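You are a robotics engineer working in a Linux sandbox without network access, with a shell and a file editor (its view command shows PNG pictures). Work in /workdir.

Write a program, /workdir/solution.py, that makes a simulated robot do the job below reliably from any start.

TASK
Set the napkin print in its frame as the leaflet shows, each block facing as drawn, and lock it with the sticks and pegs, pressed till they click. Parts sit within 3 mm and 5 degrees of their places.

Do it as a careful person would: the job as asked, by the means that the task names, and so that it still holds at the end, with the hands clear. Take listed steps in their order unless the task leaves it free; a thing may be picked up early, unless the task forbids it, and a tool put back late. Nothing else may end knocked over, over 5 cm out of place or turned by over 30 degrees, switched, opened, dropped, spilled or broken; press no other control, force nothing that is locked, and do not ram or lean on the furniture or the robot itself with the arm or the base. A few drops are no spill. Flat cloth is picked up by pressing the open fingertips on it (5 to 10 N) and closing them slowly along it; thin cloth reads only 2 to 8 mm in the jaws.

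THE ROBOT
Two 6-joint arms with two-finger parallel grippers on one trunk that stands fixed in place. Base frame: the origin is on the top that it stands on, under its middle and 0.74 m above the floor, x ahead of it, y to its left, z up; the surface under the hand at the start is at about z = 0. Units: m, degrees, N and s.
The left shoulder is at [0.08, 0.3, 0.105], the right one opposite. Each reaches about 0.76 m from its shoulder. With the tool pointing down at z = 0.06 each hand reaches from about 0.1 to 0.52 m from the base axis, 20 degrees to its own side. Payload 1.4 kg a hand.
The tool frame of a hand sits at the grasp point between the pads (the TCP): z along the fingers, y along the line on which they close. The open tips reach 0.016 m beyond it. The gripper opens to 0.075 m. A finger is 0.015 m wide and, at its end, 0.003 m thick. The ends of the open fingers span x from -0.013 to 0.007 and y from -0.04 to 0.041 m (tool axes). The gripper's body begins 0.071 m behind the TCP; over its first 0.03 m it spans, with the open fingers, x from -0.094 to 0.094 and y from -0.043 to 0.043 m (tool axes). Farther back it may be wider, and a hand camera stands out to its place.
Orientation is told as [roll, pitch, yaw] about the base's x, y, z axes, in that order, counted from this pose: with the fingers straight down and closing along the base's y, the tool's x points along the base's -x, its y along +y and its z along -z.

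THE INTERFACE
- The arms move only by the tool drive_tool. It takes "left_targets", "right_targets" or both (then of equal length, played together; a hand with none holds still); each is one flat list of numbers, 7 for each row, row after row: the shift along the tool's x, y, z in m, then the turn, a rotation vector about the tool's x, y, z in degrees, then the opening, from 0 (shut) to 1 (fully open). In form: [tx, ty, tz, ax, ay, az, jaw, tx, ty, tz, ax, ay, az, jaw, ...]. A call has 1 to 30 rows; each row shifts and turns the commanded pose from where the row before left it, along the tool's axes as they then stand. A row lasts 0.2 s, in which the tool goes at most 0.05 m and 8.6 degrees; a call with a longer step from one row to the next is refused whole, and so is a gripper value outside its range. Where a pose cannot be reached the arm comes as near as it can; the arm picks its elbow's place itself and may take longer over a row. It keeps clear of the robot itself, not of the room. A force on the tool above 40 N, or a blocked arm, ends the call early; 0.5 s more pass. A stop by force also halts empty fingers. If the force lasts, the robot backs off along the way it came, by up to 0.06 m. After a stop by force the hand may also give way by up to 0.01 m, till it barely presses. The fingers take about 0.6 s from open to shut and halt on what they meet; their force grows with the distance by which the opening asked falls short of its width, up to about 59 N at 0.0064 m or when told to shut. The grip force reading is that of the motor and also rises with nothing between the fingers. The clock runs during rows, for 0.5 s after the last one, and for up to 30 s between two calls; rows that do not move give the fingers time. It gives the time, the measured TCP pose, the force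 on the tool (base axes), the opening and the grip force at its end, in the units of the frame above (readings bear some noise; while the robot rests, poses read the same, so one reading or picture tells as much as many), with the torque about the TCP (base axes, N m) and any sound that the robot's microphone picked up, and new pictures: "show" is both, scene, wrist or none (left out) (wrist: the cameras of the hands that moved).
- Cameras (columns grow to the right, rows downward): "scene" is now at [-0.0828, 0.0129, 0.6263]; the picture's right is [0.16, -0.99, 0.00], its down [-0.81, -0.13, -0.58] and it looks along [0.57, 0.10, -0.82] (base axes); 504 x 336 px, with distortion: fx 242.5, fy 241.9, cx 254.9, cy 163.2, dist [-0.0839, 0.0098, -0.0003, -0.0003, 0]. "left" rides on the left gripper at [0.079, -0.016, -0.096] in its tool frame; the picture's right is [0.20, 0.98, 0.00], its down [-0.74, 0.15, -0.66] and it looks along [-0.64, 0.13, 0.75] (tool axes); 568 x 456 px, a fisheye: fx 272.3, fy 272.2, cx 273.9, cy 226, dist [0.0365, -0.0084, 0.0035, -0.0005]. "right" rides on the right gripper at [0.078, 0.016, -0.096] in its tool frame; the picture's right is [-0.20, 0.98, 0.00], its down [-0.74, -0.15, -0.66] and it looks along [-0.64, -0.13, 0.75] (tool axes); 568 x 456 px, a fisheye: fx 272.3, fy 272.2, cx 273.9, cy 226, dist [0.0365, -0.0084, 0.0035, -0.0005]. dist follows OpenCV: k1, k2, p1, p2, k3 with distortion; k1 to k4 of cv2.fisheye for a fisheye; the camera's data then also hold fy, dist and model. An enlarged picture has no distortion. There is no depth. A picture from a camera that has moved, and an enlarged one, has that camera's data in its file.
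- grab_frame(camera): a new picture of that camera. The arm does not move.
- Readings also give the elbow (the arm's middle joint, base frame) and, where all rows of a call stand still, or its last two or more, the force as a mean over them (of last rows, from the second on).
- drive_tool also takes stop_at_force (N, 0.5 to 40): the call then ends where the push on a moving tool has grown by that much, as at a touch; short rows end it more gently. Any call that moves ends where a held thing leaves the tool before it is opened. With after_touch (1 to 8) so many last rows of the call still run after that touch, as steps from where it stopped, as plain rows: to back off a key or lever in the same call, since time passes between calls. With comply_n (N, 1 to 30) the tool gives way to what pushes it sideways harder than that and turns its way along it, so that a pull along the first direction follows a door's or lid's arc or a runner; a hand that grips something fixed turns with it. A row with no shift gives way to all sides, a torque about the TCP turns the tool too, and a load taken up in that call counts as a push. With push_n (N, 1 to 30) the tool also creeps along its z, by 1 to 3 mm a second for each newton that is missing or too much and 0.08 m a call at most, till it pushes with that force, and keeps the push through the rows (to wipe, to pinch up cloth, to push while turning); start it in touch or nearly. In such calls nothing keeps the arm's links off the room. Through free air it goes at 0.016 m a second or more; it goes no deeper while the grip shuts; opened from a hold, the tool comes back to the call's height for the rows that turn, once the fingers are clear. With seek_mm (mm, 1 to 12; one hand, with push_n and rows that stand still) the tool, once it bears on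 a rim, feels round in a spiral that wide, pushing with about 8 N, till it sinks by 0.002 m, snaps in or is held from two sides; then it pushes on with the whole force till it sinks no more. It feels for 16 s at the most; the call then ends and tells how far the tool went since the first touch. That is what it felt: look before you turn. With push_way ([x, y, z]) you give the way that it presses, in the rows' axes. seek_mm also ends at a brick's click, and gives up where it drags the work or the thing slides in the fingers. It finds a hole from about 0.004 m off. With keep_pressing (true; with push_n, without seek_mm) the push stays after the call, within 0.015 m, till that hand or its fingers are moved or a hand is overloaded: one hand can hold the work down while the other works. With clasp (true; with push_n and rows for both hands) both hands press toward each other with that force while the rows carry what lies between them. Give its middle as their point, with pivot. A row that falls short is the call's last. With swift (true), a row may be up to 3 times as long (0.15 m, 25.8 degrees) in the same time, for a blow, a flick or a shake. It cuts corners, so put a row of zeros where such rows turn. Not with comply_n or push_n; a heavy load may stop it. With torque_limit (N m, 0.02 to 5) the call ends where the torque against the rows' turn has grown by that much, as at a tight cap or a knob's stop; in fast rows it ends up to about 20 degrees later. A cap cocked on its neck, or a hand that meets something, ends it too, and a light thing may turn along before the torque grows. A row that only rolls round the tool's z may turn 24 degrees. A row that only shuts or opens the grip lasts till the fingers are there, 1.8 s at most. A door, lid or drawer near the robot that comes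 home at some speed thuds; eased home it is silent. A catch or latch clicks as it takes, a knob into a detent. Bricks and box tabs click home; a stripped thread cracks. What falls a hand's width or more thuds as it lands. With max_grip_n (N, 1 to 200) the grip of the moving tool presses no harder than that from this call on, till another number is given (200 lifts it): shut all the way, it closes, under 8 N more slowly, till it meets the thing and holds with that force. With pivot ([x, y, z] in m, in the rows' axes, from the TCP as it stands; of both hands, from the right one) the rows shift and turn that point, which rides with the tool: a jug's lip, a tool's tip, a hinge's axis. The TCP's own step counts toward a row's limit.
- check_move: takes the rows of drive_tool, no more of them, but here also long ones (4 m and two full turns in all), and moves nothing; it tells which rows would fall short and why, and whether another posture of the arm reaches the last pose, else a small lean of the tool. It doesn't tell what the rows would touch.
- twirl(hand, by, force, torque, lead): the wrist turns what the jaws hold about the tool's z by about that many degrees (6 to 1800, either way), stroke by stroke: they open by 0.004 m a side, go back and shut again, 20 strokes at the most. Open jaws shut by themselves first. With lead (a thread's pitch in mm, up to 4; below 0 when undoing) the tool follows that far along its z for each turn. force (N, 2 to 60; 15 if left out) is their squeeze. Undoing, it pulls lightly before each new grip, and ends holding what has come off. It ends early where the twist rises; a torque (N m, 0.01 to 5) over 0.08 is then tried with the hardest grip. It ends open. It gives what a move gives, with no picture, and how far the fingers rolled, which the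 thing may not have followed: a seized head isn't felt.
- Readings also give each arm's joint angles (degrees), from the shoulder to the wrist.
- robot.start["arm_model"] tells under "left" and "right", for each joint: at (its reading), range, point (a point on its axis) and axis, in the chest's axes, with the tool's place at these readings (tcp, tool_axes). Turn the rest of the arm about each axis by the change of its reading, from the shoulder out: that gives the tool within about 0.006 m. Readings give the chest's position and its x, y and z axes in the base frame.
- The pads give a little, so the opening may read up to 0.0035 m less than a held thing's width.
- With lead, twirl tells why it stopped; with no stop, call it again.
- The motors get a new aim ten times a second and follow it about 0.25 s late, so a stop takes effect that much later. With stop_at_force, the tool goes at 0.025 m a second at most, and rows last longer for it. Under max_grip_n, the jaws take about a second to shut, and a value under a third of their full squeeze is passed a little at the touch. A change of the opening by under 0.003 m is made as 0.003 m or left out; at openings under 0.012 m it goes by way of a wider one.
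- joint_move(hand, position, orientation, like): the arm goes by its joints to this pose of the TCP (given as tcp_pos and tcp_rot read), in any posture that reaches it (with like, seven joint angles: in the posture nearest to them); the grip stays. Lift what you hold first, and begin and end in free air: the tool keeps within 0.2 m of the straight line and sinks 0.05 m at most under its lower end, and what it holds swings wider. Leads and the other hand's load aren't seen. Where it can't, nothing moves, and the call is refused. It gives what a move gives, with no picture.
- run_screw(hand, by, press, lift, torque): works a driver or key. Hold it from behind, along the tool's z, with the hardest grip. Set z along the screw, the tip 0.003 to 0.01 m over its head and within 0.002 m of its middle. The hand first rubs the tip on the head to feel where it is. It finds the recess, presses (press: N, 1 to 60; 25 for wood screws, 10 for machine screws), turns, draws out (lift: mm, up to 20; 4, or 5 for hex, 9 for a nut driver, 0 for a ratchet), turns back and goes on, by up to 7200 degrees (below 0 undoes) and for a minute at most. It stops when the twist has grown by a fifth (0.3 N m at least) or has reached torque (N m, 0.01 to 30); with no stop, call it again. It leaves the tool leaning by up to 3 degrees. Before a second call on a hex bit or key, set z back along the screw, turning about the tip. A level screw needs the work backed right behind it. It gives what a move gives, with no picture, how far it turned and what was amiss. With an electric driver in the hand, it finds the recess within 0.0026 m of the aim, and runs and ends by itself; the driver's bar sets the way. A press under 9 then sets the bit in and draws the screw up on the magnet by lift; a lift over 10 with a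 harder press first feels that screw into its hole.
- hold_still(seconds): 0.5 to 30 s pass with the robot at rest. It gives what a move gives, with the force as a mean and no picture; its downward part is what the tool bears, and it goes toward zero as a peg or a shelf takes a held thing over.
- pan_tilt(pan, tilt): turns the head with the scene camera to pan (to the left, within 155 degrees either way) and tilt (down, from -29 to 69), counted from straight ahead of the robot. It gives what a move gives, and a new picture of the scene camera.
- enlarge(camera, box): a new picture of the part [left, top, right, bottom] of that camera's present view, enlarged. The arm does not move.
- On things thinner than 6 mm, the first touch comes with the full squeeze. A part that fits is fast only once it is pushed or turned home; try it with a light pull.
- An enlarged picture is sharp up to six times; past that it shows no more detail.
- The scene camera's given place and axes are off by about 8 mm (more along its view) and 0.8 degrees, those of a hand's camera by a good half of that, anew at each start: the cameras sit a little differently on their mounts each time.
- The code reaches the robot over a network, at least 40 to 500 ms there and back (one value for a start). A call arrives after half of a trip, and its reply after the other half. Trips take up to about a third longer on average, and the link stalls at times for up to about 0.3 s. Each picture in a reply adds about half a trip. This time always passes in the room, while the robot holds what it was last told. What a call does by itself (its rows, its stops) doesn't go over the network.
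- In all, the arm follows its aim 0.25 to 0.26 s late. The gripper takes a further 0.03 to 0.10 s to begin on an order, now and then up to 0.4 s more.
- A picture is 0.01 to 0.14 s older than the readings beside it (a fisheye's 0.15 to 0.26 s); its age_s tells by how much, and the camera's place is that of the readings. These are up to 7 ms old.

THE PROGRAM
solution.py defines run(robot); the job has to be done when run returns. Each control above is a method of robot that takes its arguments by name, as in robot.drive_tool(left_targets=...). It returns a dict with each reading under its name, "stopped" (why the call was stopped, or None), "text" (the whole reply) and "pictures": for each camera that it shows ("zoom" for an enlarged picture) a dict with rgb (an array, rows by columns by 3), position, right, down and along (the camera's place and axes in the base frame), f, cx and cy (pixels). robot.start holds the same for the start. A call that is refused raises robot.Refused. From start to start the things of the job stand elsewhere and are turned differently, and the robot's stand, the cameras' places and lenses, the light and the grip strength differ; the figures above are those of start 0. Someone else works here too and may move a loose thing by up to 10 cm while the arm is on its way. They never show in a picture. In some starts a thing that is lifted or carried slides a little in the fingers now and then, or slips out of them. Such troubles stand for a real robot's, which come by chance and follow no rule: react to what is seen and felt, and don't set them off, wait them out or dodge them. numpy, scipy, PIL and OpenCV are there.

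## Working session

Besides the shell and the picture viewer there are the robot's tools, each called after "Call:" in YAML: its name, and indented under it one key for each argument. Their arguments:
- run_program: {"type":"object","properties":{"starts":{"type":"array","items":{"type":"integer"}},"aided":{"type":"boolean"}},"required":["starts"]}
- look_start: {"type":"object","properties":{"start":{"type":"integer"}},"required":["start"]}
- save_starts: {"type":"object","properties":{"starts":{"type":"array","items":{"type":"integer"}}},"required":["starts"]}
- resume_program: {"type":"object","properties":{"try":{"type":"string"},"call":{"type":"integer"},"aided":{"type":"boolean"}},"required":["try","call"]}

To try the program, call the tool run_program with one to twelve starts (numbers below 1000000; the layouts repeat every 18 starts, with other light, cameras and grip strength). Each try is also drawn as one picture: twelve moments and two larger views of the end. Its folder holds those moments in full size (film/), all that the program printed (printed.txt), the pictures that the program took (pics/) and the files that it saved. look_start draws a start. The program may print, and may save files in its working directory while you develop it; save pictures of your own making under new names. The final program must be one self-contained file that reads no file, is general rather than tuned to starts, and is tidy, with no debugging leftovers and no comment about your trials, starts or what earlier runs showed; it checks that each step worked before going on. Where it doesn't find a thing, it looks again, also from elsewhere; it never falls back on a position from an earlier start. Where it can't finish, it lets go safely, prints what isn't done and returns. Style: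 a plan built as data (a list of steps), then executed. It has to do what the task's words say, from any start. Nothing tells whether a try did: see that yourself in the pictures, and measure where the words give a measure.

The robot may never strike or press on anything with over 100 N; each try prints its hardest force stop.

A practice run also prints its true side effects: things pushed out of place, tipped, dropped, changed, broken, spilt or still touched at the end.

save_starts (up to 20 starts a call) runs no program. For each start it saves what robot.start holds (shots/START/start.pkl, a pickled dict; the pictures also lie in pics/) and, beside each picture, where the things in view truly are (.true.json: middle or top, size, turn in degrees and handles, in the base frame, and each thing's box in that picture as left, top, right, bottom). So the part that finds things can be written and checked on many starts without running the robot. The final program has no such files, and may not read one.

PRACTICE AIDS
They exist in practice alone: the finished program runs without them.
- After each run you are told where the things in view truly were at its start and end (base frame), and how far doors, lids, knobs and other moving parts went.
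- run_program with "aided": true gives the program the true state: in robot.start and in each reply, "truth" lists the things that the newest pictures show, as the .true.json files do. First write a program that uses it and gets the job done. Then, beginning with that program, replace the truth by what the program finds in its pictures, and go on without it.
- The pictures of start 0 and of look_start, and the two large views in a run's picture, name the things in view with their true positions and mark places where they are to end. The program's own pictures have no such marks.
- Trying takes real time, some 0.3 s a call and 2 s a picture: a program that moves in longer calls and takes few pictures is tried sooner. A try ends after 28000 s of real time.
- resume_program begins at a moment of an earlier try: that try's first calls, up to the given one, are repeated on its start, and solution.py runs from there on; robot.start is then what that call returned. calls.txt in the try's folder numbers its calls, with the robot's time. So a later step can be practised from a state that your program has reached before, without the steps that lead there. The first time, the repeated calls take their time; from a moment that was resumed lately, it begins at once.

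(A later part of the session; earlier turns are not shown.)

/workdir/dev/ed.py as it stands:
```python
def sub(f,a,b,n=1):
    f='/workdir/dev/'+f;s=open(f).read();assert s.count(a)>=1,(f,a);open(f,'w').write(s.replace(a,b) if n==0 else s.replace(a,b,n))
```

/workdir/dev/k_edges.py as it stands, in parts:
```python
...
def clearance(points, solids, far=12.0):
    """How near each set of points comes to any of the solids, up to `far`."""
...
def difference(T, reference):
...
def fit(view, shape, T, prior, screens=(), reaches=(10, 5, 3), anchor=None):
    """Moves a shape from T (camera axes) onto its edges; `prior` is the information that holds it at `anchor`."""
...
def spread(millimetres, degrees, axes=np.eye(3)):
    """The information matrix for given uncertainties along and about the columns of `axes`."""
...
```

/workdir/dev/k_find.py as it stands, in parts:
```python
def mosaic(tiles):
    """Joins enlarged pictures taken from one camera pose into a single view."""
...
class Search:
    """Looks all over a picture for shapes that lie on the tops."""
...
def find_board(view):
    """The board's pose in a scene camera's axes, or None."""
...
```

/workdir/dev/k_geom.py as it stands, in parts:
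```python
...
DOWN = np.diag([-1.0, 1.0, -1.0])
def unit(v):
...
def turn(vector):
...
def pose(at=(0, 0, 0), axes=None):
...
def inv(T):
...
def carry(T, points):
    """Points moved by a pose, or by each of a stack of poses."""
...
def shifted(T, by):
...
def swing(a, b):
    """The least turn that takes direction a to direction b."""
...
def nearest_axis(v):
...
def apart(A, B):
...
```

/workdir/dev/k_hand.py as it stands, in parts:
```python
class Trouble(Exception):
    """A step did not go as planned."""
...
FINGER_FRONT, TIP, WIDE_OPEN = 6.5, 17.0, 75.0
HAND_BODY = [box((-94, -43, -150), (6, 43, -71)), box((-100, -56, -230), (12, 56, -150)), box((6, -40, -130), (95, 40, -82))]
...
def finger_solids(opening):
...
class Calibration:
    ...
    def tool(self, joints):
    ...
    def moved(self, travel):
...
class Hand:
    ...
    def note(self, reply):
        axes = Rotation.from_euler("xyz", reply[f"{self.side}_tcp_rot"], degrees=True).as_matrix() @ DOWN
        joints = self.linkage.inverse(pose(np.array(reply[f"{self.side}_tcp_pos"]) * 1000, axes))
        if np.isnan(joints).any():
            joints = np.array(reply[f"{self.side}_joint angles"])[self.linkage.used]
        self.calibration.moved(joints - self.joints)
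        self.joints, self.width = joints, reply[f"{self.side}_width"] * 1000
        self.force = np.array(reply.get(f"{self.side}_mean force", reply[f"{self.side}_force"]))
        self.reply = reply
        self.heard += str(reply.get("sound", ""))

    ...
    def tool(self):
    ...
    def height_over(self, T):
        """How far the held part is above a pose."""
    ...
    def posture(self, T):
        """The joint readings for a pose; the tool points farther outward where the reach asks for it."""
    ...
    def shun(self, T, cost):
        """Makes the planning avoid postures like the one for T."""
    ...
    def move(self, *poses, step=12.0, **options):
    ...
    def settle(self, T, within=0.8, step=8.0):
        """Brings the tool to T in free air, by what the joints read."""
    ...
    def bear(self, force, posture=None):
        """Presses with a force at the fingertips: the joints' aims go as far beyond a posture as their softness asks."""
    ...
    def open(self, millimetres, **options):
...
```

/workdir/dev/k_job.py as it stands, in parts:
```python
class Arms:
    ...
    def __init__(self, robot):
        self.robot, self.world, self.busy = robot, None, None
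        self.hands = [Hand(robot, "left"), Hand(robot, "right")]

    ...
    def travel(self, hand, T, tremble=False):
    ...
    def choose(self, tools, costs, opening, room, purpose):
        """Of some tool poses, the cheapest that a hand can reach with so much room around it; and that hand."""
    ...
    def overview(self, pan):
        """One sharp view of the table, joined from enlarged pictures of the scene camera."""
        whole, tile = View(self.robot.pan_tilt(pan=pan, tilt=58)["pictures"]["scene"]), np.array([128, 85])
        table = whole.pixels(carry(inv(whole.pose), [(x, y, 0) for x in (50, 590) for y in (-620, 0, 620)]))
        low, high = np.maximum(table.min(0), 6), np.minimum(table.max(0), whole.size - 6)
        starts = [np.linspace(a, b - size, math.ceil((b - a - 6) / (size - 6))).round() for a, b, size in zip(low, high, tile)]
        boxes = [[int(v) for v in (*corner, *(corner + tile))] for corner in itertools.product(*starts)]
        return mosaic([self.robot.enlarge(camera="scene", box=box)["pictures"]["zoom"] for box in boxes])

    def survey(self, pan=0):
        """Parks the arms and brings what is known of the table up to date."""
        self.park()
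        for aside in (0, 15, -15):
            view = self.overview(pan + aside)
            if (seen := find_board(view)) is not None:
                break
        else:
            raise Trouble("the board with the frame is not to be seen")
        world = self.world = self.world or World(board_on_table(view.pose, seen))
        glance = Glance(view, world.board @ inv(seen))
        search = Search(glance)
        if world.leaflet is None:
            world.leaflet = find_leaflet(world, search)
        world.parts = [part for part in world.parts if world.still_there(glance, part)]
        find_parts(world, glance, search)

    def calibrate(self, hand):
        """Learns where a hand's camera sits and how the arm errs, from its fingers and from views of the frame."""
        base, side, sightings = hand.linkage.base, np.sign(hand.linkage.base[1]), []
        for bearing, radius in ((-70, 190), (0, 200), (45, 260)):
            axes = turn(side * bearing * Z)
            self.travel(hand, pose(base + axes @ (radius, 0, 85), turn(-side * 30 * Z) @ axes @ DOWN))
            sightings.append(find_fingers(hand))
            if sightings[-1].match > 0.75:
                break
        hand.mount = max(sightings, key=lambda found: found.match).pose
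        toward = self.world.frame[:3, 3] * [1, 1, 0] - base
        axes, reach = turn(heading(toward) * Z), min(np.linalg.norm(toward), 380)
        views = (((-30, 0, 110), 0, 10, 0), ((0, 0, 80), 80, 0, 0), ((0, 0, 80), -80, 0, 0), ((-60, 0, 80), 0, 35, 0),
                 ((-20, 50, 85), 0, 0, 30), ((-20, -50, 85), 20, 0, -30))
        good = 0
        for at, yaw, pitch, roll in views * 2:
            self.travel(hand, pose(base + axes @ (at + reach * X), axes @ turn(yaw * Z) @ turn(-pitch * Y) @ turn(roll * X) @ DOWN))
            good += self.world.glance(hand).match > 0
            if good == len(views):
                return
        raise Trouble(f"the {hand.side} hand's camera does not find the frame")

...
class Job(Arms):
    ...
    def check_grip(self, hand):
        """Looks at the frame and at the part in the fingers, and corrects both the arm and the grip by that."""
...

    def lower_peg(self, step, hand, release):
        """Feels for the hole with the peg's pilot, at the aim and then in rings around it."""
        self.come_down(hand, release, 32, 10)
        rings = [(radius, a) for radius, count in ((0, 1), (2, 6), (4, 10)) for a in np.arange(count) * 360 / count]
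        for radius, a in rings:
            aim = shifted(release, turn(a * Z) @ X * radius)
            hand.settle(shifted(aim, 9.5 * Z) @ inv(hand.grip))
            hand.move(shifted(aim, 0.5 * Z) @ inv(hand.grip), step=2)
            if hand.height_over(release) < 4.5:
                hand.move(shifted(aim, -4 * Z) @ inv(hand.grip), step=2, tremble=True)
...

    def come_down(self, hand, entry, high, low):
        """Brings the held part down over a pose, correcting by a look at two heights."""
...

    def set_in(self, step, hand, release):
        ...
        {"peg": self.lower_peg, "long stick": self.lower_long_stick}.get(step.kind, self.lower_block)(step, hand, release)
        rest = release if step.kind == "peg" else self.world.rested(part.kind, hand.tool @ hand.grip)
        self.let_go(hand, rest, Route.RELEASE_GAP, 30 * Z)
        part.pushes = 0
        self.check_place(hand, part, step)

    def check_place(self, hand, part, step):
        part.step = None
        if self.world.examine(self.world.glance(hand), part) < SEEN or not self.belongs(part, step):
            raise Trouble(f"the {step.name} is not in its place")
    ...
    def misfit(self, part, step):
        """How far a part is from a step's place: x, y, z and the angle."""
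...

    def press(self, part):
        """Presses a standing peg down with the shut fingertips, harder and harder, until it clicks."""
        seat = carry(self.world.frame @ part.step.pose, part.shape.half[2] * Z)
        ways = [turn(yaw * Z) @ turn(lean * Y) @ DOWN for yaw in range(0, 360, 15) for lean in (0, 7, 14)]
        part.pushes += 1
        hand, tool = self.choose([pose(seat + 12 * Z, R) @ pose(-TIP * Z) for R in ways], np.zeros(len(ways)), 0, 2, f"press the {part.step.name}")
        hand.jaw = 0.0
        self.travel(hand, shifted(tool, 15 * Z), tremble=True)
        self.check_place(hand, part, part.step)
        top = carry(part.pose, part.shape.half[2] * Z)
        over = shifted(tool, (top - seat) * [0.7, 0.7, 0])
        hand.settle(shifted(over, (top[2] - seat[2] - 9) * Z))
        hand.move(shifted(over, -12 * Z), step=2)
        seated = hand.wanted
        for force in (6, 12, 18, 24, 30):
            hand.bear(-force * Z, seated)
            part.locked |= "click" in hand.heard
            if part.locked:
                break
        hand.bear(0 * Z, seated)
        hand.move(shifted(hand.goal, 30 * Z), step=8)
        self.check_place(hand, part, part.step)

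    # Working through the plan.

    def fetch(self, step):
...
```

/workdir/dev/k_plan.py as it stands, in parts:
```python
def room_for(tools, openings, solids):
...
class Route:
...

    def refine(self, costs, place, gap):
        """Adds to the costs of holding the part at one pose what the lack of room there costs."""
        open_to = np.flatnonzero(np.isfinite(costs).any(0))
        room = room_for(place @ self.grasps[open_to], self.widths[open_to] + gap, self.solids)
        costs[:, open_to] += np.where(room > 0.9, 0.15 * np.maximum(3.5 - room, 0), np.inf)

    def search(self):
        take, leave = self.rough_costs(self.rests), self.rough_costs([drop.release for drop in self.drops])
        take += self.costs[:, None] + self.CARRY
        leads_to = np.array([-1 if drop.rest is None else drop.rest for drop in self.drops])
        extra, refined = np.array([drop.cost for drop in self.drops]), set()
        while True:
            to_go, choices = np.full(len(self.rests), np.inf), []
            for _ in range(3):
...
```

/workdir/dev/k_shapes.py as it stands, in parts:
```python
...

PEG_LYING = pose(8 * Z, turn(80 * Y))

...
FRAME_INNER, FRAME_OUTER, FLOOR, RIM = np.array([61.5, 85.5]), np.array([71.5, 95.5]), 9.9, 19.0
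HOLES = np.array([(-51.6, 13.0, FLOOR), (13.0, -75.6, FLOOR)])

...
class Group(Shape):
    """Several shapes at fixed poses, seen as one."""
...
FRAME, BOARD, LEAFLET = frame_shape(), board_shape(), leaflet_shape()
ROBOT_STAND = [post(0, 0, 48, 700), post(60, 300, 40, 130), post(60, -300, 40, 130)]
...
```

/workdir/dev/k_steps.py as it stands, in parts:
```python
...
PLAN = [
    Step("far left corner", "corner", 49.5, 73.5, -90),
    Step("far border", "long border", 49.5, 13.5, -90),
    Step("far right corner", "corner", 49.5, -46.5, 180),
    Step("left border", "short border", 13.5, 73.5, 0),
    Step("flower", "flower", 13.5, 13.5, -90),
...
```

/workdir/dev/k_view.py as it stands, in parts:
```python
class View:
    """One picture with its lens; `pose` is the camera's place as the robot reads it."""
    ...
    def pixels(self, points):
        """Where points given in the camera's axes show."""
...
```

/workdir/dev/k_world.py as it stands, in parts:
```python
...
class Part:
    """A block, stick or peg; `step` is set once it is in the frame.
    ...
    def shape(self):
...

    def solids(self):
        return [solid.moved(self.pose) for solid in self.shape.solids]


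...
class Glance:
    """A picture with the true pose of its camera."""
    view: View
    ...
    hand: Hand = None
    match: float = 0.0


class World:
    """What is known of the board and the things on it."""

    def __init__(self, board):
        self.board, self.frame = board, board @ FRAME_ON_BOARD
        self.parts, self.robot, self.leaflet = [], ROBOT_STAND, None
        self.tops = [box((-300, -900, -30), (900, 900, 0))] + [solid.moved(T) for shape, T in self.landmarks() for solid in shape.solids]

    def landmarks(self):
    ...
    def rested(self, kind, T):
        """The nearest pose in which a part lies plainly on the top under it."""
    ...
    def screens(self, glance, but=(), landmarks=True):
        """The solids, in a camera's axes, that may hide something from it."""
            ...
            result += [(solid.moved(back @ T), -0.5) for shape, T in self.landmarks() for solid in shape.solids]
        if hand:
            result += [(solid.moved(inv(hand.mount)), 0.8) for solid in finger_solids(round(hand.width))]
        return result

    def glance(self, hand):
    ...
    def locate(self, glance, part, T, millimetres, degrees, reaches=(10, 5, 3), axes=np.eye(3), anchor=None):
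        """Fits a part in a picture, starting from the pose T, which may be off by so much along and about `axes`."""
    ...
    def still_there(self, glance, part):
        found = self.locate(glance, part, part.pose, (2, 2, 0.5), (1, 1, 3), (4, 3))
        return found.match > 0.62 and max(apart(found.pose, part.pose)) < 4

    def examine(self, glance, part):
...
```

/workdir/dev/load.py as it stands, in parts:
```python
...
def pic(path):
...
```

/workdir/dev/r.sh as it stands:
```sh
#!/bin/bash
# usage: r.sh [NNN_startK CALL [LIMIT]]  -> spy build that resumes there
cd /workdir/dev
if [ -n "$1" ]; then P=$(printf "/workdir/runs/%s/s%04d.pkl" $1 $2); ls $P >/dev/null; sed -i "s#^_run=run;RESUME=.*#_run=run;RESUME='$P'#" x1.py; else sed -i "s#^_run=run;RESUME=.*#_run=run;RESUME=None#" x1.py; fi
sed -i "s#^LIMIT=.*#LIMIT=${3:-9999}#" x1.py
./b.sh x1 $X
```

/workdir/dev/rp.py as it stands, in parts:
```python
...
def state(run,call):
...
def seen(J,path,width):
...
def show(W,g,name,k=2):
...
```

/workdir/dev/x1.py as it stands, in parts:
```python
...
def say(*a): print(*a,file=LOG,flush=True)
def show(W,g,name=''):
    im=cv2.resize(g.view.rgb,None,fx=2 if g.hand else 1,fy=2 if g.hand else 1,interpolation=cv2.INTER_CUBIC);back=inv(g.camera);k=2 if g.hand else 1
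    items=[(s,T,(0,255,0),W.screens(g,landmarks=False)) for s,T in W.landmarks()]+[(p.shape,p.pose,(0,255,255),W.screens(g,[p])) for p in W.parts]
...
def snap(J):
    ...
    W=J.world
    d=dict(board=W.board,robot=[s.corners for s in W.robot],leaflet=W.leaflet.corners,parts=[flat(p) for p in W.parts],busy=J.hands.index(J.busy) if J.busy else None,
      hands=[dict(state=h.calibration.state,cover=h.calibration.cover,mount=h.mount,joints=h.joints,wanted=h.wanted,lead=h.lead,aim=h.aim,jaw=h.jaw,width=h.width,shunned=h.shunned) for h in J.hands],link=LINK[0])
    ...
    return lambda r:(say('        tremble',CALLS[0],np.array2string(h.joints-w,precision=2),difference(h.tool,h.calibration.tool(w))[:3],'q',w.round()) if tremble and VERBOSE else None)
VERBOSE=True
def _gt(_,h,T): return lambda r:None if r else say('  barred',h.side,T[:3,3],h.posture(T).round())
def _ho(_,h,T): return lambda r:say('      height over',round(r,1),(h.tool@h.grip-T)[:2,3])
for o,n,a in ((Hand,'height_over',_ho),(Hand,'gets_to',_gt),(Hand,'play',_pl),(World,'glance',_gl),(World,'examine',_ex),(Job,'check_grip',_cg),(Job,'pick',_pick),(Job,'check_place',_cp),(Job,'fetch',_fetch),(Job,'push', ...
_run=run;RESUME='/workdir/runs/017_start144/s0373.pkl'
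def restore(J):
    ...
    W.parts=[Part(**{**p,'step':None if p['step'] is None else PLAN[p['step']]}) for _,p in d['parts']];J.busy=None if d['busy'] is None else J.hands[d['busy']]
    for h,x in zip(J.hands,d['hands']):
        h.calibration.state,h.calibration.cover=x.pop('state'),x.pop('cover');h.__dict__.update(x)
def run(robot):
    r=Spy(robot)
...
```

View /workdir/pics/m.png

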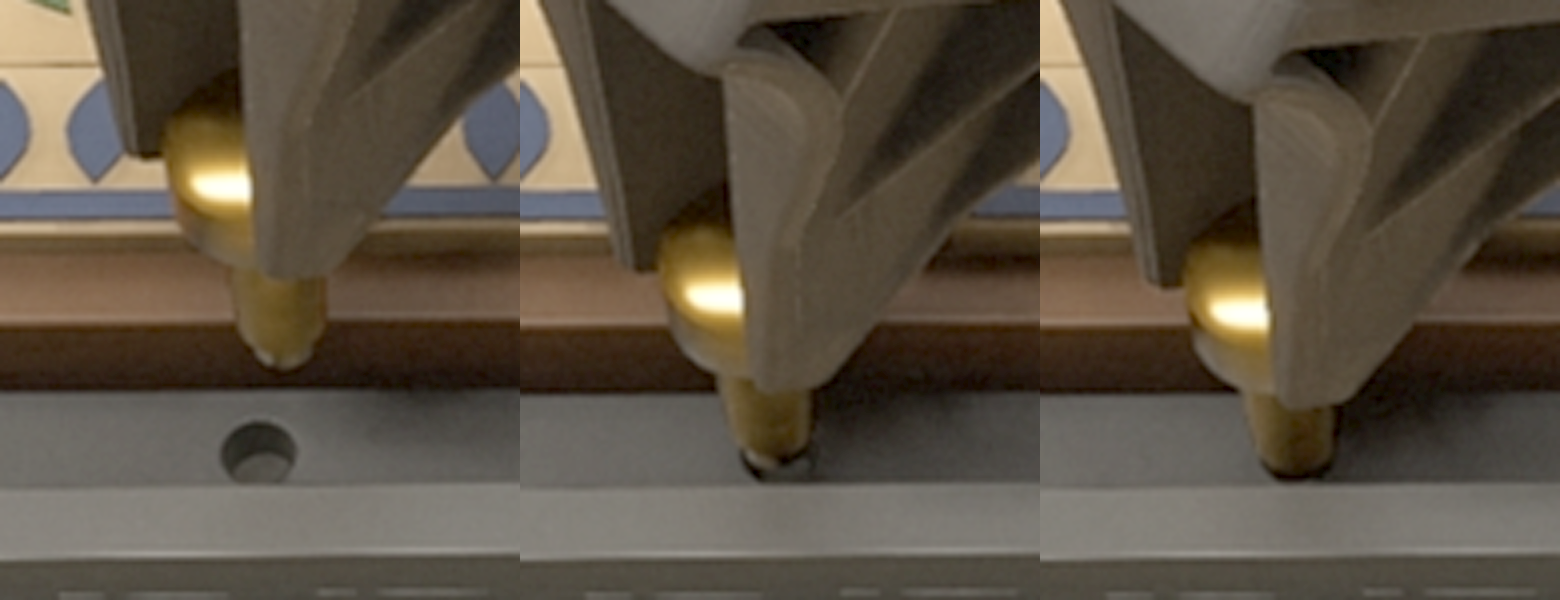

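```bash
cd /workdir; ls runs/019_start144/pics | grep "right.png"; cat > /tmp/s3.py <<'E'
exec(open('/workdir/dev/rp.py').read())
R='019_start144';D=f'/workdir/runs/{R}/pics/'
pics=sorted(glob.glob(D+'*right.png'));print([os.path.basename(p) for p in pics])
for mode in (0,1,2):
    J=state(R,373);W=J.world;h=J.hands[1]
    blocks=[p for p in W.parts if isinstance(p.shape,Block)]
    if mode==0: 
        for p in blocks: print(p.step.name,J.misfit(p,p.step))
    for k,(p,w) in enumerate(zip(pics[-6:],(75,45,19.6,24,0,0))):
        g=seen(J,p[:-4],w)
        if k in (2,3):
            T=g.camera
            if mode:
                grp=Group([(b.shape,b.pose if mode==1 else W.frame@b.step.pose) for b in blocks]+W.landmarks())
                sc=[(s.moved(inv(h.mount)),0.8) for s in finger_solids(round(w))]
                f=fit(g.view,grp,inv(T),spread(30,2),sc,(8,5,3));T=inv(f.pose);print('  match',round(f.match,2),difference(T,g.camera))
            g.camera=T;peg=Part('peg',W.frame@shifted(PLAN[11].pose,(3,-3,26) if k==2 else (0.6,1,2.6)))
            f=W.locate(g,peg,peg.pose,5,5);print(mode,k,round(g.match,2),round(f.match,2),(inv(W.frame)@f.pose)[:3,3]-PLAN[11].pose[:3,3],'true',((4.6,-5,25.6),(0.6,1,2.6))[k-2])
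E
python /tmp/s3.py
```

```text
426_right.png
430_right.png
435_right.png
466_right.png
471_right.png
481_right.png
['426_right.png', '430_right.png', '435_right.png', '466_right.png', '471_right.png', '481_right.png']
flower [ 0.1  0.1 -0.   0. ]
far border [-0.  -0.5  0.   0.2]
near border [ 0.3  0.2 -0.   0.1]
right border [-0.7  0.5 -0.   0.1]
left border [-0.2 -0.1 -0.1  0. ]
far right corner [-0.  -2.  -0.   0.1]
near right corner [ 0.4 -0.4 -0.   0.8]
near left corner [ 0.4 -0.2 -0.   0.5]
far left corner [-0.3 -0.2 -0.   0.8]
0 2 0.65 0.9 [ 1.9 -3.1 25.4] true (4.6, -5, 25.6)
0 3 0.71 0.83 [-3.1  4.   1.5] true (0.6, 1, 2.6)
  match 0.7 [ 0.1 -0.1  0.1  0.1 -0.   0. ]
1 2 0.65 0.9 [ 2.  -3.1 25.5] true (4.6, -5, 25.6)
  match 0.7 [ 0.   0.5 -0.3  0.1  0.1 -0.1]
1 3 0.71 0.83 [-2.9  4.7  1.6] true (0.6, 1, 2.6)
  match 0.74 [-0.   0.1 -0.1  0.1  0.  -0.1]
2 2 0.65 0.9 [ 2.4 -3.3 25.8] true (4.6, -5, 25.6)
  match 0.72 [-0.2  0.2 -0.1  0.1  0.  -0.2]
2 3 0.71 0.83 [-3.   4.5  1.6] true (0.6, 1, 2.6)
```

```bash
cd /workdir; grep -n "solids()" dev/k_*.py | grep -v part; cat > /tmp/s4.py <<'E'
exec(open('/workdir/dev/rp.py').read())
R='019_start144';D=f'/workdir/runs/{R}/pics/'
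J=state(R,373);W=J.world;h=J.hands[1]
zs=sorted(glob.glob('/workdir/runs/018_start144/pics/*zoom.png'))[:8];view=mosaic([pic(z[:-4]) for z in zs]);cam=W.board@inv(find_board(view))
for p,w in (('426',75),('430',45),('435',19.6)): g=seen(J,D+p+'_right',w)
peg=Part('peg',W.frame@shifted(PLAN[11].pose,(2.2,-2.9,25.6)));grip=inv(h.tool)@peg.pose;tool0=h.tool
out=[]
for n,est,true in ((437,(2.2,-2.9,25.6),(4.6,-5,25.6)),(446,(-3,1.4,8.9),(-.4,0,7.6)),(457,(-3.1,1.5,4.9),(-.4,0,4.6))):
    v=View(pic(D+f'{n}_zoom'));T=W.frame@shifted(PLAN[11].pose,est);tool=T@inv(grip);g=Glance(v,cam)
    fing=[s.moved(tool) for s in finger_solids(20)]
    base=World.screens
    W.screens=lambda gl,but=(),landmarks=True: base(W,gl,but,landmarks)+[(s.moved(inv(gl.camera)),.8) for s in fing]
    f=fit(v,FRAME,inv(cam)@W.frame,spread(2,0.1),W.screens(g,landmarks=False),(5,3));g.camera=W.frame@inv(f.pose);print('frame',round(f.match,2),difference(f.pose,inv(cam)@W.frame))
    sight=unit(T[:3,3]-(tool@h.mount)[:3,3]);axes=turn(swing(Z,sight))
    for d in (-4,0,4):
        f=W.locate(g,peg,shifted(T,d*sight),(.7,.7,4),2,(6,4,3),axes,T);E=inv(W.frame)@f.pose
        print(n,d,round(f.match,2),f.count,E[:3,3]-PLAN[11].pose[:3,3],'pilot',carry(E,-23.5*Z)[:2]-HOLES[0,:2],'true',true)
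    peg.pose=f.pose;W.parts.append(peg);show(W,g,'/tmp/a.png',4);W.parts.pop();out.append(cv2.imread('/tmp/a.png')[360:960,760:1280])
    line=carry(T,-23.5*Z)+np.outer(np.arange(10,300,6),unit(cam[:3,3]-T[:3,3]));print('sight clearance',clearance(carry(inv(tool),line)[None],finger_solids(20)+HAND_BODY))
cv2.imwrite('/workdir/pics/m.png',np.hstack(out))
E
python /tmp/s4.py
```

```text
frame 0.8 [ 0.   0.5 -0.   0.  -0.  -0. ]
437 -4 0.59 30 [ 4.1 -4.9 26.7] pilot [ 4.4 -4.7] true (4.6, -5, 25.6)
437 0 0.6 28 [ 4.2 -4.8 26.7] pilot [ 4.4 -4.7] true (4.6, -5, 25.6)
437 4 0.13 35 [ 1.5 -1.9 25.2] pilot [ 1.5 -1.8] true (4.6, -5, 25.6)
sight clearance [6.9]
frame 0.79 [ 0.   0.4 -0.3  0.  -0.  -0. ]
446 -4 0.52 27 [-1.  -0.9 10.1] pilot [-0.8 -1.3] true (-0.4, 0, 7.6)
446 0 0.25 32 [-2.4  1.1  9.2] pilot [-2.2  2.2] true (-0.4, 0, 7.6)
446 4 0.18 32 [-3.3  1.8  8.7] pilot [-3.3  1.9] true (-0.4, 0, 7.6)
sight clearance [6.4]
frame 0.8 [ 0.   0.4 -0.3  0.  -0.  -0. ]
457 -4 0.61 24 [-1.1 -1.   6. ] pilot [-1.1 -1.2] true (-0.4, 0, 4.6)
457 0 0.59 25 [-1.1 -1.   6. ] pilot [-1.2 -1.2] true (-0.4, 0, 4.6)
457 4 0.1 32 [-5.3  4.2  3.7] pilot [-5.2  4.2] true (-0.4, 0, 4.6)
sight clearance [6.3]
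```

View /workdir/pics/m.png

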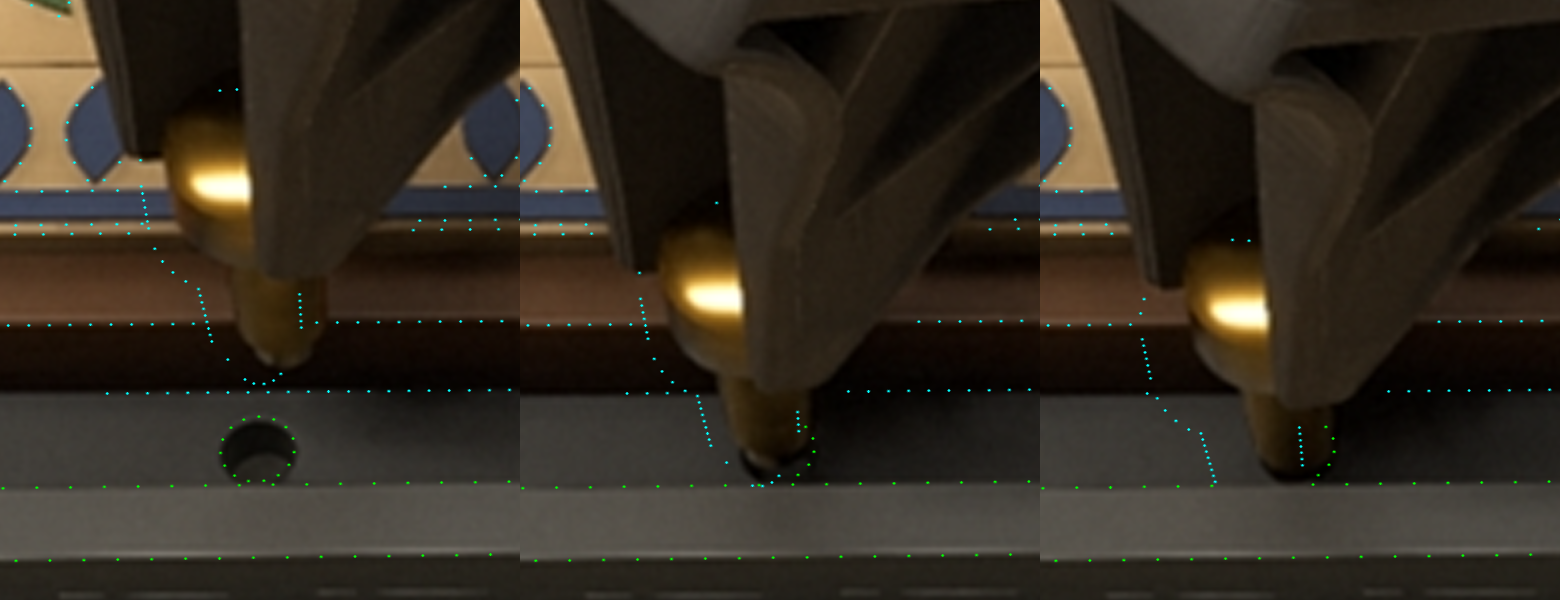

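```bash
cd /workdir/dev; python - <<'E'
from ed import sub
sub('k_shapes.py',"[(-51.6, 13.0, FLOOR), (13.0, -75.6, FLOOR)]","[(-51.8, 13.0, FLOOR), (13.0, -75.8, FLOOR)]")
sub('k_hand.py',"""reply.get("sound", "")""","""reply.get("heard", "")""")
sub('k_hand.py',"""    def solids(self):
        return [solid.moved(self.tool) for solid in finger_solids(round(self.width)) + HAND_BODY]
""","""    def fingers(self):
        return [solid.moved(self.tool) for solid in finger_solids(round(self.width))]
""")
sub('k_world.py',"""    match: float = 0.0


class World""","""    match: float = 0.0
    blinds: list = ()


class World""")
sub('k_world.py',"""        if hand:
            result += [(solid.moved(inv(hand.mount)), 0.8) for solid in finger_solids(round(hand.width))]
        return result
""","""        if hand:
            result += [(solid.moved(inv(hand.mount)), 0.8) for solid in finger_solids(round(hand.width))]
        return result + [(solid.moved(back), 0.8) for solid in glance.blinds]
""")
sub('k_world.py',"self.parts, self.robot, self.leaflet = [], ROBOT_STAND, None","self.parts, self.robot, self.leaflet, self.head = [], ROBOT_STAND, None, None")
sub('k_world.py',"""        found = self.locate(glance, part, part.pose, (2, 2, 0.5), (1, 1, 3), (4, 3))
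        return found.match > 0.62 and max(apart(found.pose, part.pose)) < 4
""","""        \"\"\"Whether a part shows where it was; one that is in the frame is followed if it has been shifted a little.\"\"\"
        def sighting(shift):
            return self.locate(glance, part, shifted(part.pose, shift), (2, 2, 0.5), (1, 1, 3), (4, 3))

        found = sighting(0 * X)
        if found.match > 0.62 and max(apart(found.pose, part.pose)) < 4:
            return True
        if part.step is None or part.kind == "peg":
            return part.locked
        shifts = [self.frame[:3, :2] @ (x, y) for x, y in itertools.product((-12, -8, -4, 0, 4), repeat=2)]
        best = max(map(sighting, shifts), key=lambda other: other.match)
        if best.match > max(0.6, found.match + 0.1):
            part.pose, part.pushes = best.pose, 0
        return best.match > 0.45
""")
sub('k_job.py',"""        self.robot, self.world, self.busy = robot, None, None
""","""        self.robot, self.world, self.busy, self.scene = robot, None, None, None
""")
sub('k_job.py',"""        whole, tile = View(self.robot.pan_tilt(pan=pan, tilt=58)["pictures"]["scene"]), np.array([128, 85])
""","""        whole = self.scene = View(self.robot.pan_tilt(pan=pan, tilt=58)["pictures"]["scene"])
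        tile = np.array([128, 85])
""")
sub('k_job.py',"""        glance = Glance(view, world.board @ inv(seen))
        search = Search(glance)
""","""        world.head = world.board @ inv(seen)
        glance = Glance(view, world.head)
        search = Search(glance)
""")
sub('k_job.py',"""    def calibrate(self, hand):""","""    def close_up(self, hand):
        \"\"\"The scene camera's sharpest glance at the frame, with a hand in front of it.\"\"\"
        world = self.world
        expected = inv(world.head) @ world.frame
        middle = self.scene.pixels(carry(expected, -15 * X))
        view = View(self.robot.enlarge(camera="scene", box=[round(v) for v in (*middle - (42, 28), *middle + (42, 28))])["pictures"]["zoom"])
        glance = Glance(view, world.head, blinds=hand.fingers())
        found = fit(view, FRAME, expected, spread(2, 0.1), world.screens(glance, landmarks=False), (5, 3))
        glance.camera, glance.match = world.frame @ inv(found.pose), found.match
        return glance

    def calibrate(self, hand):""")
s=open('k_job.py').read()
a=s.index("    def lower_peg(");b=s.index("    def come_down(")
s=s[:a]+'''    def sight_peg(self, hand, height_known=False):
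        """Corrects the grip by the scene camera, since the hand's own camera tells the peg's distance only roughly."""
        part = hand.held
        part.pose = T = hand.tool @ hand.grip
        glance, sight = self.close_up(hand), unit((T - hand.tool @ hand.mount)[:3, 3])
        axes, doubt, starts = turn(swing(Z, sight)), (0.8, 0.8, 4), np.outer(range(-6, 7, 2), sight)
        if height_known:
            axes, doubt, starts = np.eye(3), (2, 2, 0.2), 1.5 * np.array([0 * X, X, -X, Y, -Y])
        found = max((self.world.locate(glance, part, shifted(T, start), doubt, 1.5, (5, 3), axes, T) for start in starts),
                    key=lambda other: other.match)
        if found.match > 0.42 and glance.match > 0.4:
            hand.grip = inv(hand.tool) @ found.pose
        return found.match

    def lower_peg(self, step, hand, release):
        """Touches the floor beside the hole, takes aim from there, and feels for the hole with the peg's pilot."""
        toward = self.world.frame[:3, :3] @ -nearest_axis((step.x, step.y, 0))
        along = np.cross(Z, toward)

        def at(inward, aside, up):
            return shifted(release, inward * toward + aside * along + up * Z) @ inv(hand.grip)

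        self.travel(hand, at(-2.2, 0, 32), tremble=True)
        self.check_grip(hand)
        hand.settle(at(-2.2, 0, 24))
        self.sight_peg(hand)
        hand.settle(at(-2.2, 7, 13))
        hand.move(at(-2.2, 7, 0), step=2)
        floor = hand.height_over(release)
        if not 2 < floor < 12:
            raise Trouble(f"the {step.name} does not touch the floor where it should")
        hand.grip = inv(hand.tool) @ shifted(hand.tool @ hand.grip, (PILOT - floor) * Z)
        self.sight_peg(hand, height_known=True)
        hand.heard = ""
        for inward, aside in ((0, 0), (-0.5, 0), (-1, 2), (-1, -2), (-2.5, 0), (0.7, 1.5), (0.7, -1.5), (-1, 4), (-1, -4), (-3, 2.5), (-3, -2.5)):
            hand.settle(at(inward, aside, PILOT + 3))
            hand.move(at(inward, aside, 0), step=2, tremble=True)
            if hand.height_over(release) < PILOT - 1.4:
                hand.bear(-7 * Z, hand.posture(shifted(hand.tool, -Z)))
                deep = hand.height_over(release) < PILOT - 2.8
                hand.bear(0 * Z, hand.posture(hand.tool))
                if deep:
                    return
        hand.move(at(-2.5, 0, PILOT + 3), step=2)
        raise Trouble(f"the {step.name} does not find its hole")

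'''+s[b:]
open('k_job.py','w').write(s)
sub('k_shapes.py',"PEG_LYING = pose(8 * Z, turn(80 * Y))","PEG_LYING, PILOT = pose(8 * Z, turn(80 * Y)), 7.0")
sub('k_job.py',"""        rest = release if step.kind == "peg" else self.world.rested(part.kind, hand.tool @ hand.grip)
""","""        rest = shifted(release, 3 * Z) if step.kind == "peg" else self.world.rested(part.kind, hand.tool @ hand.grip)
""")
sub('k_job.py',"""        part.pushes = 0
        self.check_place(hand, part, step)
""","""        part.pushes = 0
        if step.kind == "peg" and "snap" in hand.heard:
            part.step, part.locked = step, True
        else:
            self.check_place(hand, part, step)
""")
s=open('k_job.py').read()
a=s.index("    def press(");b=s.index("    # Working through the plan.")
s=s[:a]+'''    def press(self, part):
        """Presses a standing peg down with the shut fingertips, harder and harder, until it clicks."""
        home = self.world.frame @ part.step.pose
        top = carry(home, part.shape.half[2] * Z)
        ways = [turn(yaw * Z) @ turn(lean * Y) @ DOWN for yaw in range(0, 360, 15) for lean in (0, 7, 14)]
        hand, over = self.choose([pose(top + 9 * Z, R) @ pose(-TIP * Z) for R in ways], np.zeros(len(ways)), 0, 1, f"press the {part.step.name}")
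        hand.jaw, hand.heard = 0.0, ""
        self.travel(hand, shifted(over, 18 * Z), tremble=True)
        self.world.glance(hand)
        hand.settle(over)
        hand.move(shifted(over, -9 * Z), step=2)
        seated = hand.wanted
        for force in (5, 9, 14, 19, 24, 29, 34):
            hand.bear(-force * Z, seated)
            part.locked = "snap" in hand.heard
            if part.locked:
                part.pose = home
                break
        hand.bear(0 * Z, seated)
        hand.move(shifted(hand.goal, 30 * Z), step=8)
        if not part.locked:
            hand.shun(over, 0.4)
            raise Trouble(f"the {part.step.name} does not click")

'''+s[b:]
open('k_job.py','w').write(s)
# planner: keep the scene camera's sight of the peg free
sub('k_plan.py',"""    def refine(self, costs, place, gap):
        \"\"\"Adds to the costs of holding the part at one pose what the lack of room there costs.\"\"\"
        open_to = np.flatnonzero(np.isfinite(costs).any(0))
        room = room_for(place @ self.grasps[open_to], self.widths[open_to] + gap, self.solids)
        costs[:, open_to] += np.where(room > 0.9, 0.15 * np.maximum(3.5 - room, 0), np.inf)
""","""    def refine(self, costs, place, gap):
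        \"\"\"Adds to the costs of holding the part at one pose what the lack of room there costs.

        A peg at its hole also has to stay in the scene camera's sight.
        \"\"\"
        open_to = np.flatnonzero(np.isfinite(costs).any(0))
        tools = place @ self.grasps[open_to]
        room = room_for(tools, self.widths[open_to] + gap, self.solids)
        costs[:, open_to] += np.where(room > 0.9, 0.15 * np.maximum(3.5 - room, 0), np.inf)
        if self.part.kind == "peg" and place[2, 2] > 0.99:
            line = carry(place, -16 * Z) + np.outer(np.arange(10, 300, 8), unit((self.world.head - place)[:3, 3]))
            costs[:, open_to] += 2.5 * (clearance(carry(inv(tools), line), finger_solids(20) + HAND_BODY) < 2)
""")
sub('x1.py',"d=dict(board=W.board,","d=dict(head=W.head,scene=J.scene,board=W.board,")
sub('x1.py',"""    for h,x in zip(J.hands,d['hands']):
        h.calibration""","""    W.head,J.scene=d.get('head'),d.get('scene') and View.__new__(View)
    if J.scene: J.scene.__dict__.update(d['scene'])
    else: W.head=W.board@inv(find_board(J.overview(0)))
    for h,x in zip(J.hands,d['hands']):
        h.calibration""")
sub('x1.py',"scene=J.scene,","scene={k:v for k,v in J.scene.__dict__.items() if k not in ('rgb','log','valid')},")
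sub('x1.py',"for o,n,a in ((Hand,'height_over',_ho),","""def _cu(_,J,h): return lambda g:setattr(J.world,'last',g)
def _sp(_,J,h,*a):
    T=h.tool@h.grip
    def p(m): h.held.pose=h.tool@h.grip;say('    sight',round(m,2),round(J.world.last.match,2),difference(h.held.pose,T),show(J.world,J.world.last))
    return p
for o,n,a in ((Arms,'close_up',_cu),(Job,'sight_peg',_sp),(Hand,'height_over',_ho),""")
sub('x1.py',"im=cv2.resize(g.view.rgb,None,fx=2 if g.hand else 1,fy=2 if g.hand else 1,interpolation=cv2.INTER_CUBIC);back=inv(g.camera);k=2 if g.hand else 1","k=2 if g.view.size[0]<700 else 1;im=cv2.resize(g.view.rgb,None,fx=k,fy=k,interpolation=cv2.INTER_CUBIC);back=inv(g.camera)")
sub('x1.py',"(Hand,'move',_mv))","(Hand,'shun',lambda _,h,T,c:None))")
sub('x1.py',"VERBOSE=True","VERBOSE=False")
sub('rp.py',"    for h,x in zip(J.hands,d['hands']):","    W.head=d.get('head')\n    for h,x in zip(J.hands,d['hands']):")
E
sed -i "s#    else: W.head=W.board@inv(find_board(J.overview(0)))#    else: J.pending=True#; s#^def run(robot):#def _w(J,plan,f=Job.work):\n    if getattr(J,'pending',0): J.survey()\n    f(J,plan)\nJob.work=_w\ndef run(robot):#" x1.py; ./r.sh 017_start144 373 520
```

```text
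(no output)
```

Call:
resume_program:
  try: "017_start144"
  call: 373

```text
start 144: the program ran to its end; ended at 1139 s after 147 calls; force stops 0; side effects: pf peg0 is still touched; picture: runs/020_start144/film.png
truly, at the start (base frame, m): corner block middle [0.203, 0.23, 0.021], turned -169.0 degrees; corner block middle [0.235, 0.28, 0.021], turned -90.0 degrees; corner block middle [0.294, 0.399, 0.021], turned -79.0 degrees; corner block middle [0.267, -0.129, 0.021], turned 76.0 degrees; long border block middle [0.43, 0.232, 0.021], turned 97.0 degrees; long border block middle [0.309, 0.296, 0.021], turned 103.0 degrees; short border block middle [0.244, -0.08, 0.021], turned -157.0 degrees; short border block middle [0.326, 0.215, 0.021], turned 23.0 degrees; flower block middle [0.309, -0.34, 0.021], turned -45.0 degrees; long locking stick middle [0.41, 0.05, 0.018], turned -90.0 degrees; short locking stick middle [0.437, -0.186, 0.018], turned -150.0 degrees; taper peg middle [0.42, -0.334, 0.017], turned 149.0 degrees; taper peg middle [0.445, -0.081, 0.017], turned -103.0 degrees; printing parts board middle [0.325, 0.05, 0.011], turned -90.0 degrees; printing frame middle [0.29, 0.05, 0.019], turned -90.0 degrees; dress form middle [0.61, 0.52, 0.03], turned 80.0 degrees
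truly, at the end (base frame, m): corner block middle [0.268, 0.004, 0.03], turned 90.0 degrees; corner block middle [0.34, 0.124, 0.03], turned -90.0 degrees; corner block middle [0.268, 0.124, 0.03], turned 0.0 degrees; corner block middle [0.339, 0.004, 0.03], turned -180.0 degrees; long border block middle [0.268, 0.064, 0.03], turned 90.0 degrees; long border block middle [0.34, 0.064, 0.03], turned -90.0 degrees; short border block middle [0.304, 0.124, 0.03], turned 0.0 degrees; short border block middle [0.304, 0.004, 0.03], turned 180.0 degrees; flower block middle [0.304, 0.064, 0.03], turned -90.0 degrees; long locking stick middle [0.251, 0.05, 0.027], turned -90.0 degrees; short locking stick middle [0.304, -0.012, 0.027], turned 180.0 degrees; taper peg middle [0.239, 0.064, 0.039], turned -48.0 degrees; taper peg middle [0.445, -0.081, 0.017], turned -103.0 degrees; printing frame middle [0.29, 0.05, 0.019], turned -90.0 degrees; printing parts board middle [0.325, 0.05, 0.011], turned -90.0 degrees; printing leaflet middle [0.634, 0.025, 0.133], turned -97.0 degrees
Trying again: something is in the way of the right hand.
Trying again: something is in the way of the right hand.
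calls 520 cpu 33
```

```bash
cd /workdir; tail -n 80 runs/020_start144/log.txt | cut -c1-220; wc -l dev/*.py
```

```text
SURVEY 384 missing {} placed 11 v001
FETCH near peg call 384 t 817.1 cpu 9
  pick peg right cost 4.0 at [ 435.3 -328.3   17. ] lean 35 45 tip 16.5 to [-51.8  13.   26.4] final
      glance r 388 0.8 [ 1.5 -2.5  2.5 -0.2 -0.6 -0.3]
    examine peg 0.88 [-1.2  1.1 -0.1 -0.  -0.   0.8]  v002
      glance r 391 0.83 [ 0.4 -0.7  0.2 -0.1 -0.1 -0. ]
    examine peg 0.86 [-0.1 -0.2  0.   0.   0.   0.2]  v003
      glance r 396 0.73 [ 1.9 -0.9 -0.9 -0.1  0.  -0.2]
    grip 0.87 [ 0.8 -0.4  0.   0.1 -0.1 -0.1] w 19.6 v004
    sight 0.58 0.81 [ 2.1 -2.6  1.1 -0.7 -0.4 -0. ] v005
      height over 7.6 [-3.5  8. ]
    sight 0.69 0.81 [ 1.6 -0.3  0.   0.5 -0.3 -0. ] v006
      height over 6.1 [-0.3 -0.2]
      height over 6.1 [-0.6  0.3]
      height over 7.6 [1.4 5.2]
   !! fetch Trouble('something is in the way of the right hand')
SURVEY 433 missing {} placed 11 v007
FETCH near peg call 433 t 929.7 cpu 20
  pick peg right cost 4.5 at [ 434.2 -326.3   20.8] lean 35 45 tip 20.2 to [-51.8  13.   26.4] final
      glance r 437 0.81 [ 0.6 -1.2  0.3 -0.1 -0.2 -0.1]
    examine peg 0.87 [ 1.4  0.  -3.8 -0.1  0.  -1.1]  v008
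      glance r 440 0.82 [ 0.4  0.   0.2 -0.  -0.1  0.1]
    examine peg 0.85 [-0.3 -0.1  0.   0.   0.  -0.3]  v009
      glance r 446 0.76 [ 1.4 -0.6 -0.9  0.   0.  -0.1]
    grip 0.9 [ 0.1 -0.3 -0.7  0.1 -0.6 -0.1] w 19.6 v010
    sight 0.53 0.81 [ 1.8 -1.7  0.9  0.8 -0.4 -0. ] v011
      height over 7.4 [-3.6  8.3]
    sight 0.62 0.8 [ 1.5 -0.9  0.  -0.7 -0.7 -0. ] v012
      height over 5.8 [-0.8  0.3]
      height over 5.8 [-0.2 -0.1]
      height over 7.3 [0.7 6.8]
   !! fetch Trouble('something is in the way of the right hand')
SURVEY 480 missing {} placed 11 v013
FETCH near peg call 480 t 1038.8 cpu 31
  pick peg right cost 4.5 at [ 434.4 -326.    20.8] lean 41 45 tip 20.5 to [-51.8  13.   26.4] final
      glance r 484 0.86 [-0.6 -1.6 -0.4 -0.1 -0.  -0.1]
    examine peg 0.85 [ 1.2 -0.7 -3.9 -0.3 -0.1 -0.6]  v014
      glance r 488 0.83 [-0.2  0.3 -0.3  0.1  0.   0.1]
    examine peg 0.85 [-0.  -0.2  0.   0.   0.   0.2]  v015
      glance r 495 0.68 [ 2.1 -0.5 -0.8 -0.  -0.4 -0. ]
    grip 0.86 [ 1.7 -0.4  1.3  0.1  0.5 -0.1] w 19.6 v016
    sight 0.55 0.81 [ 1.8 -1.9  0.7  1.9 -0.5  0. ] v017
      height over 7.0 [-2.   7.6]
    sight 0.67 0.8 [ 0.6 -0.7  0.  -0.6 -0.1  0. ] v018
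      height over 5.1 [-0.7  0.3]
      bear [-0. -0. -7.] tip off [ 0.4 -1.3 -1.8] force [-2.3 -2.   8.3] 
      height over 2.3 [-0.3 -1.1]
      bear [0. 0. 0.] tip off [0.1 0.6 1.9] force [1.6 1.7 1.7] 
      glance r 512 0.78 [ 1.4 -0.1 -0.7  0.1 -0.2  0. ]
    examine peg 0.87 [ -2.1   2.2   0.1  -2.5   0.8 -98.3]  v019
    misfit near peg [-2.   2.3  3.1  2.3]
PUSH near peg () call 512
      glance r 516 0.84 [-0.1  0.   0.7 -0.  -0.1 -0.1]
   !! play Enough()
   !! press Enough()
    25 dev/base0.py
    30 dev/cam0.py
    46 dev/draw.py
    20 dev/e1.py
    31 dev/e2.py
    28 dev/e3.py
    20 dev/e4.py
    26 dev/e5.py
    31 dev/e6.py
    13 dev/e7.py
     2 dev/ed.py
    40 dev/hand0.py
   223 dev/k_edges.py
   187 dev/k_find.py
    97 dev/k_geom.py
   262 dev/k_hand.py
   487 dev/k_job.py
    76 dev/k_kin.py
   177 dev/k_plan.py
    12 dev/k_run.py
   191 dev/k_shapes.py
    37 dev/k_steps.py
    58 dev/k_view.py
   230 dev/k_world.py
    12 dev/load.py
    14 dev/mont.py
    29 dev/rp.py
    37 dev/x0.py
    99 dev/x1.py
    21 dev/x2.py
    38 dev/x3.py
  2599 total
```

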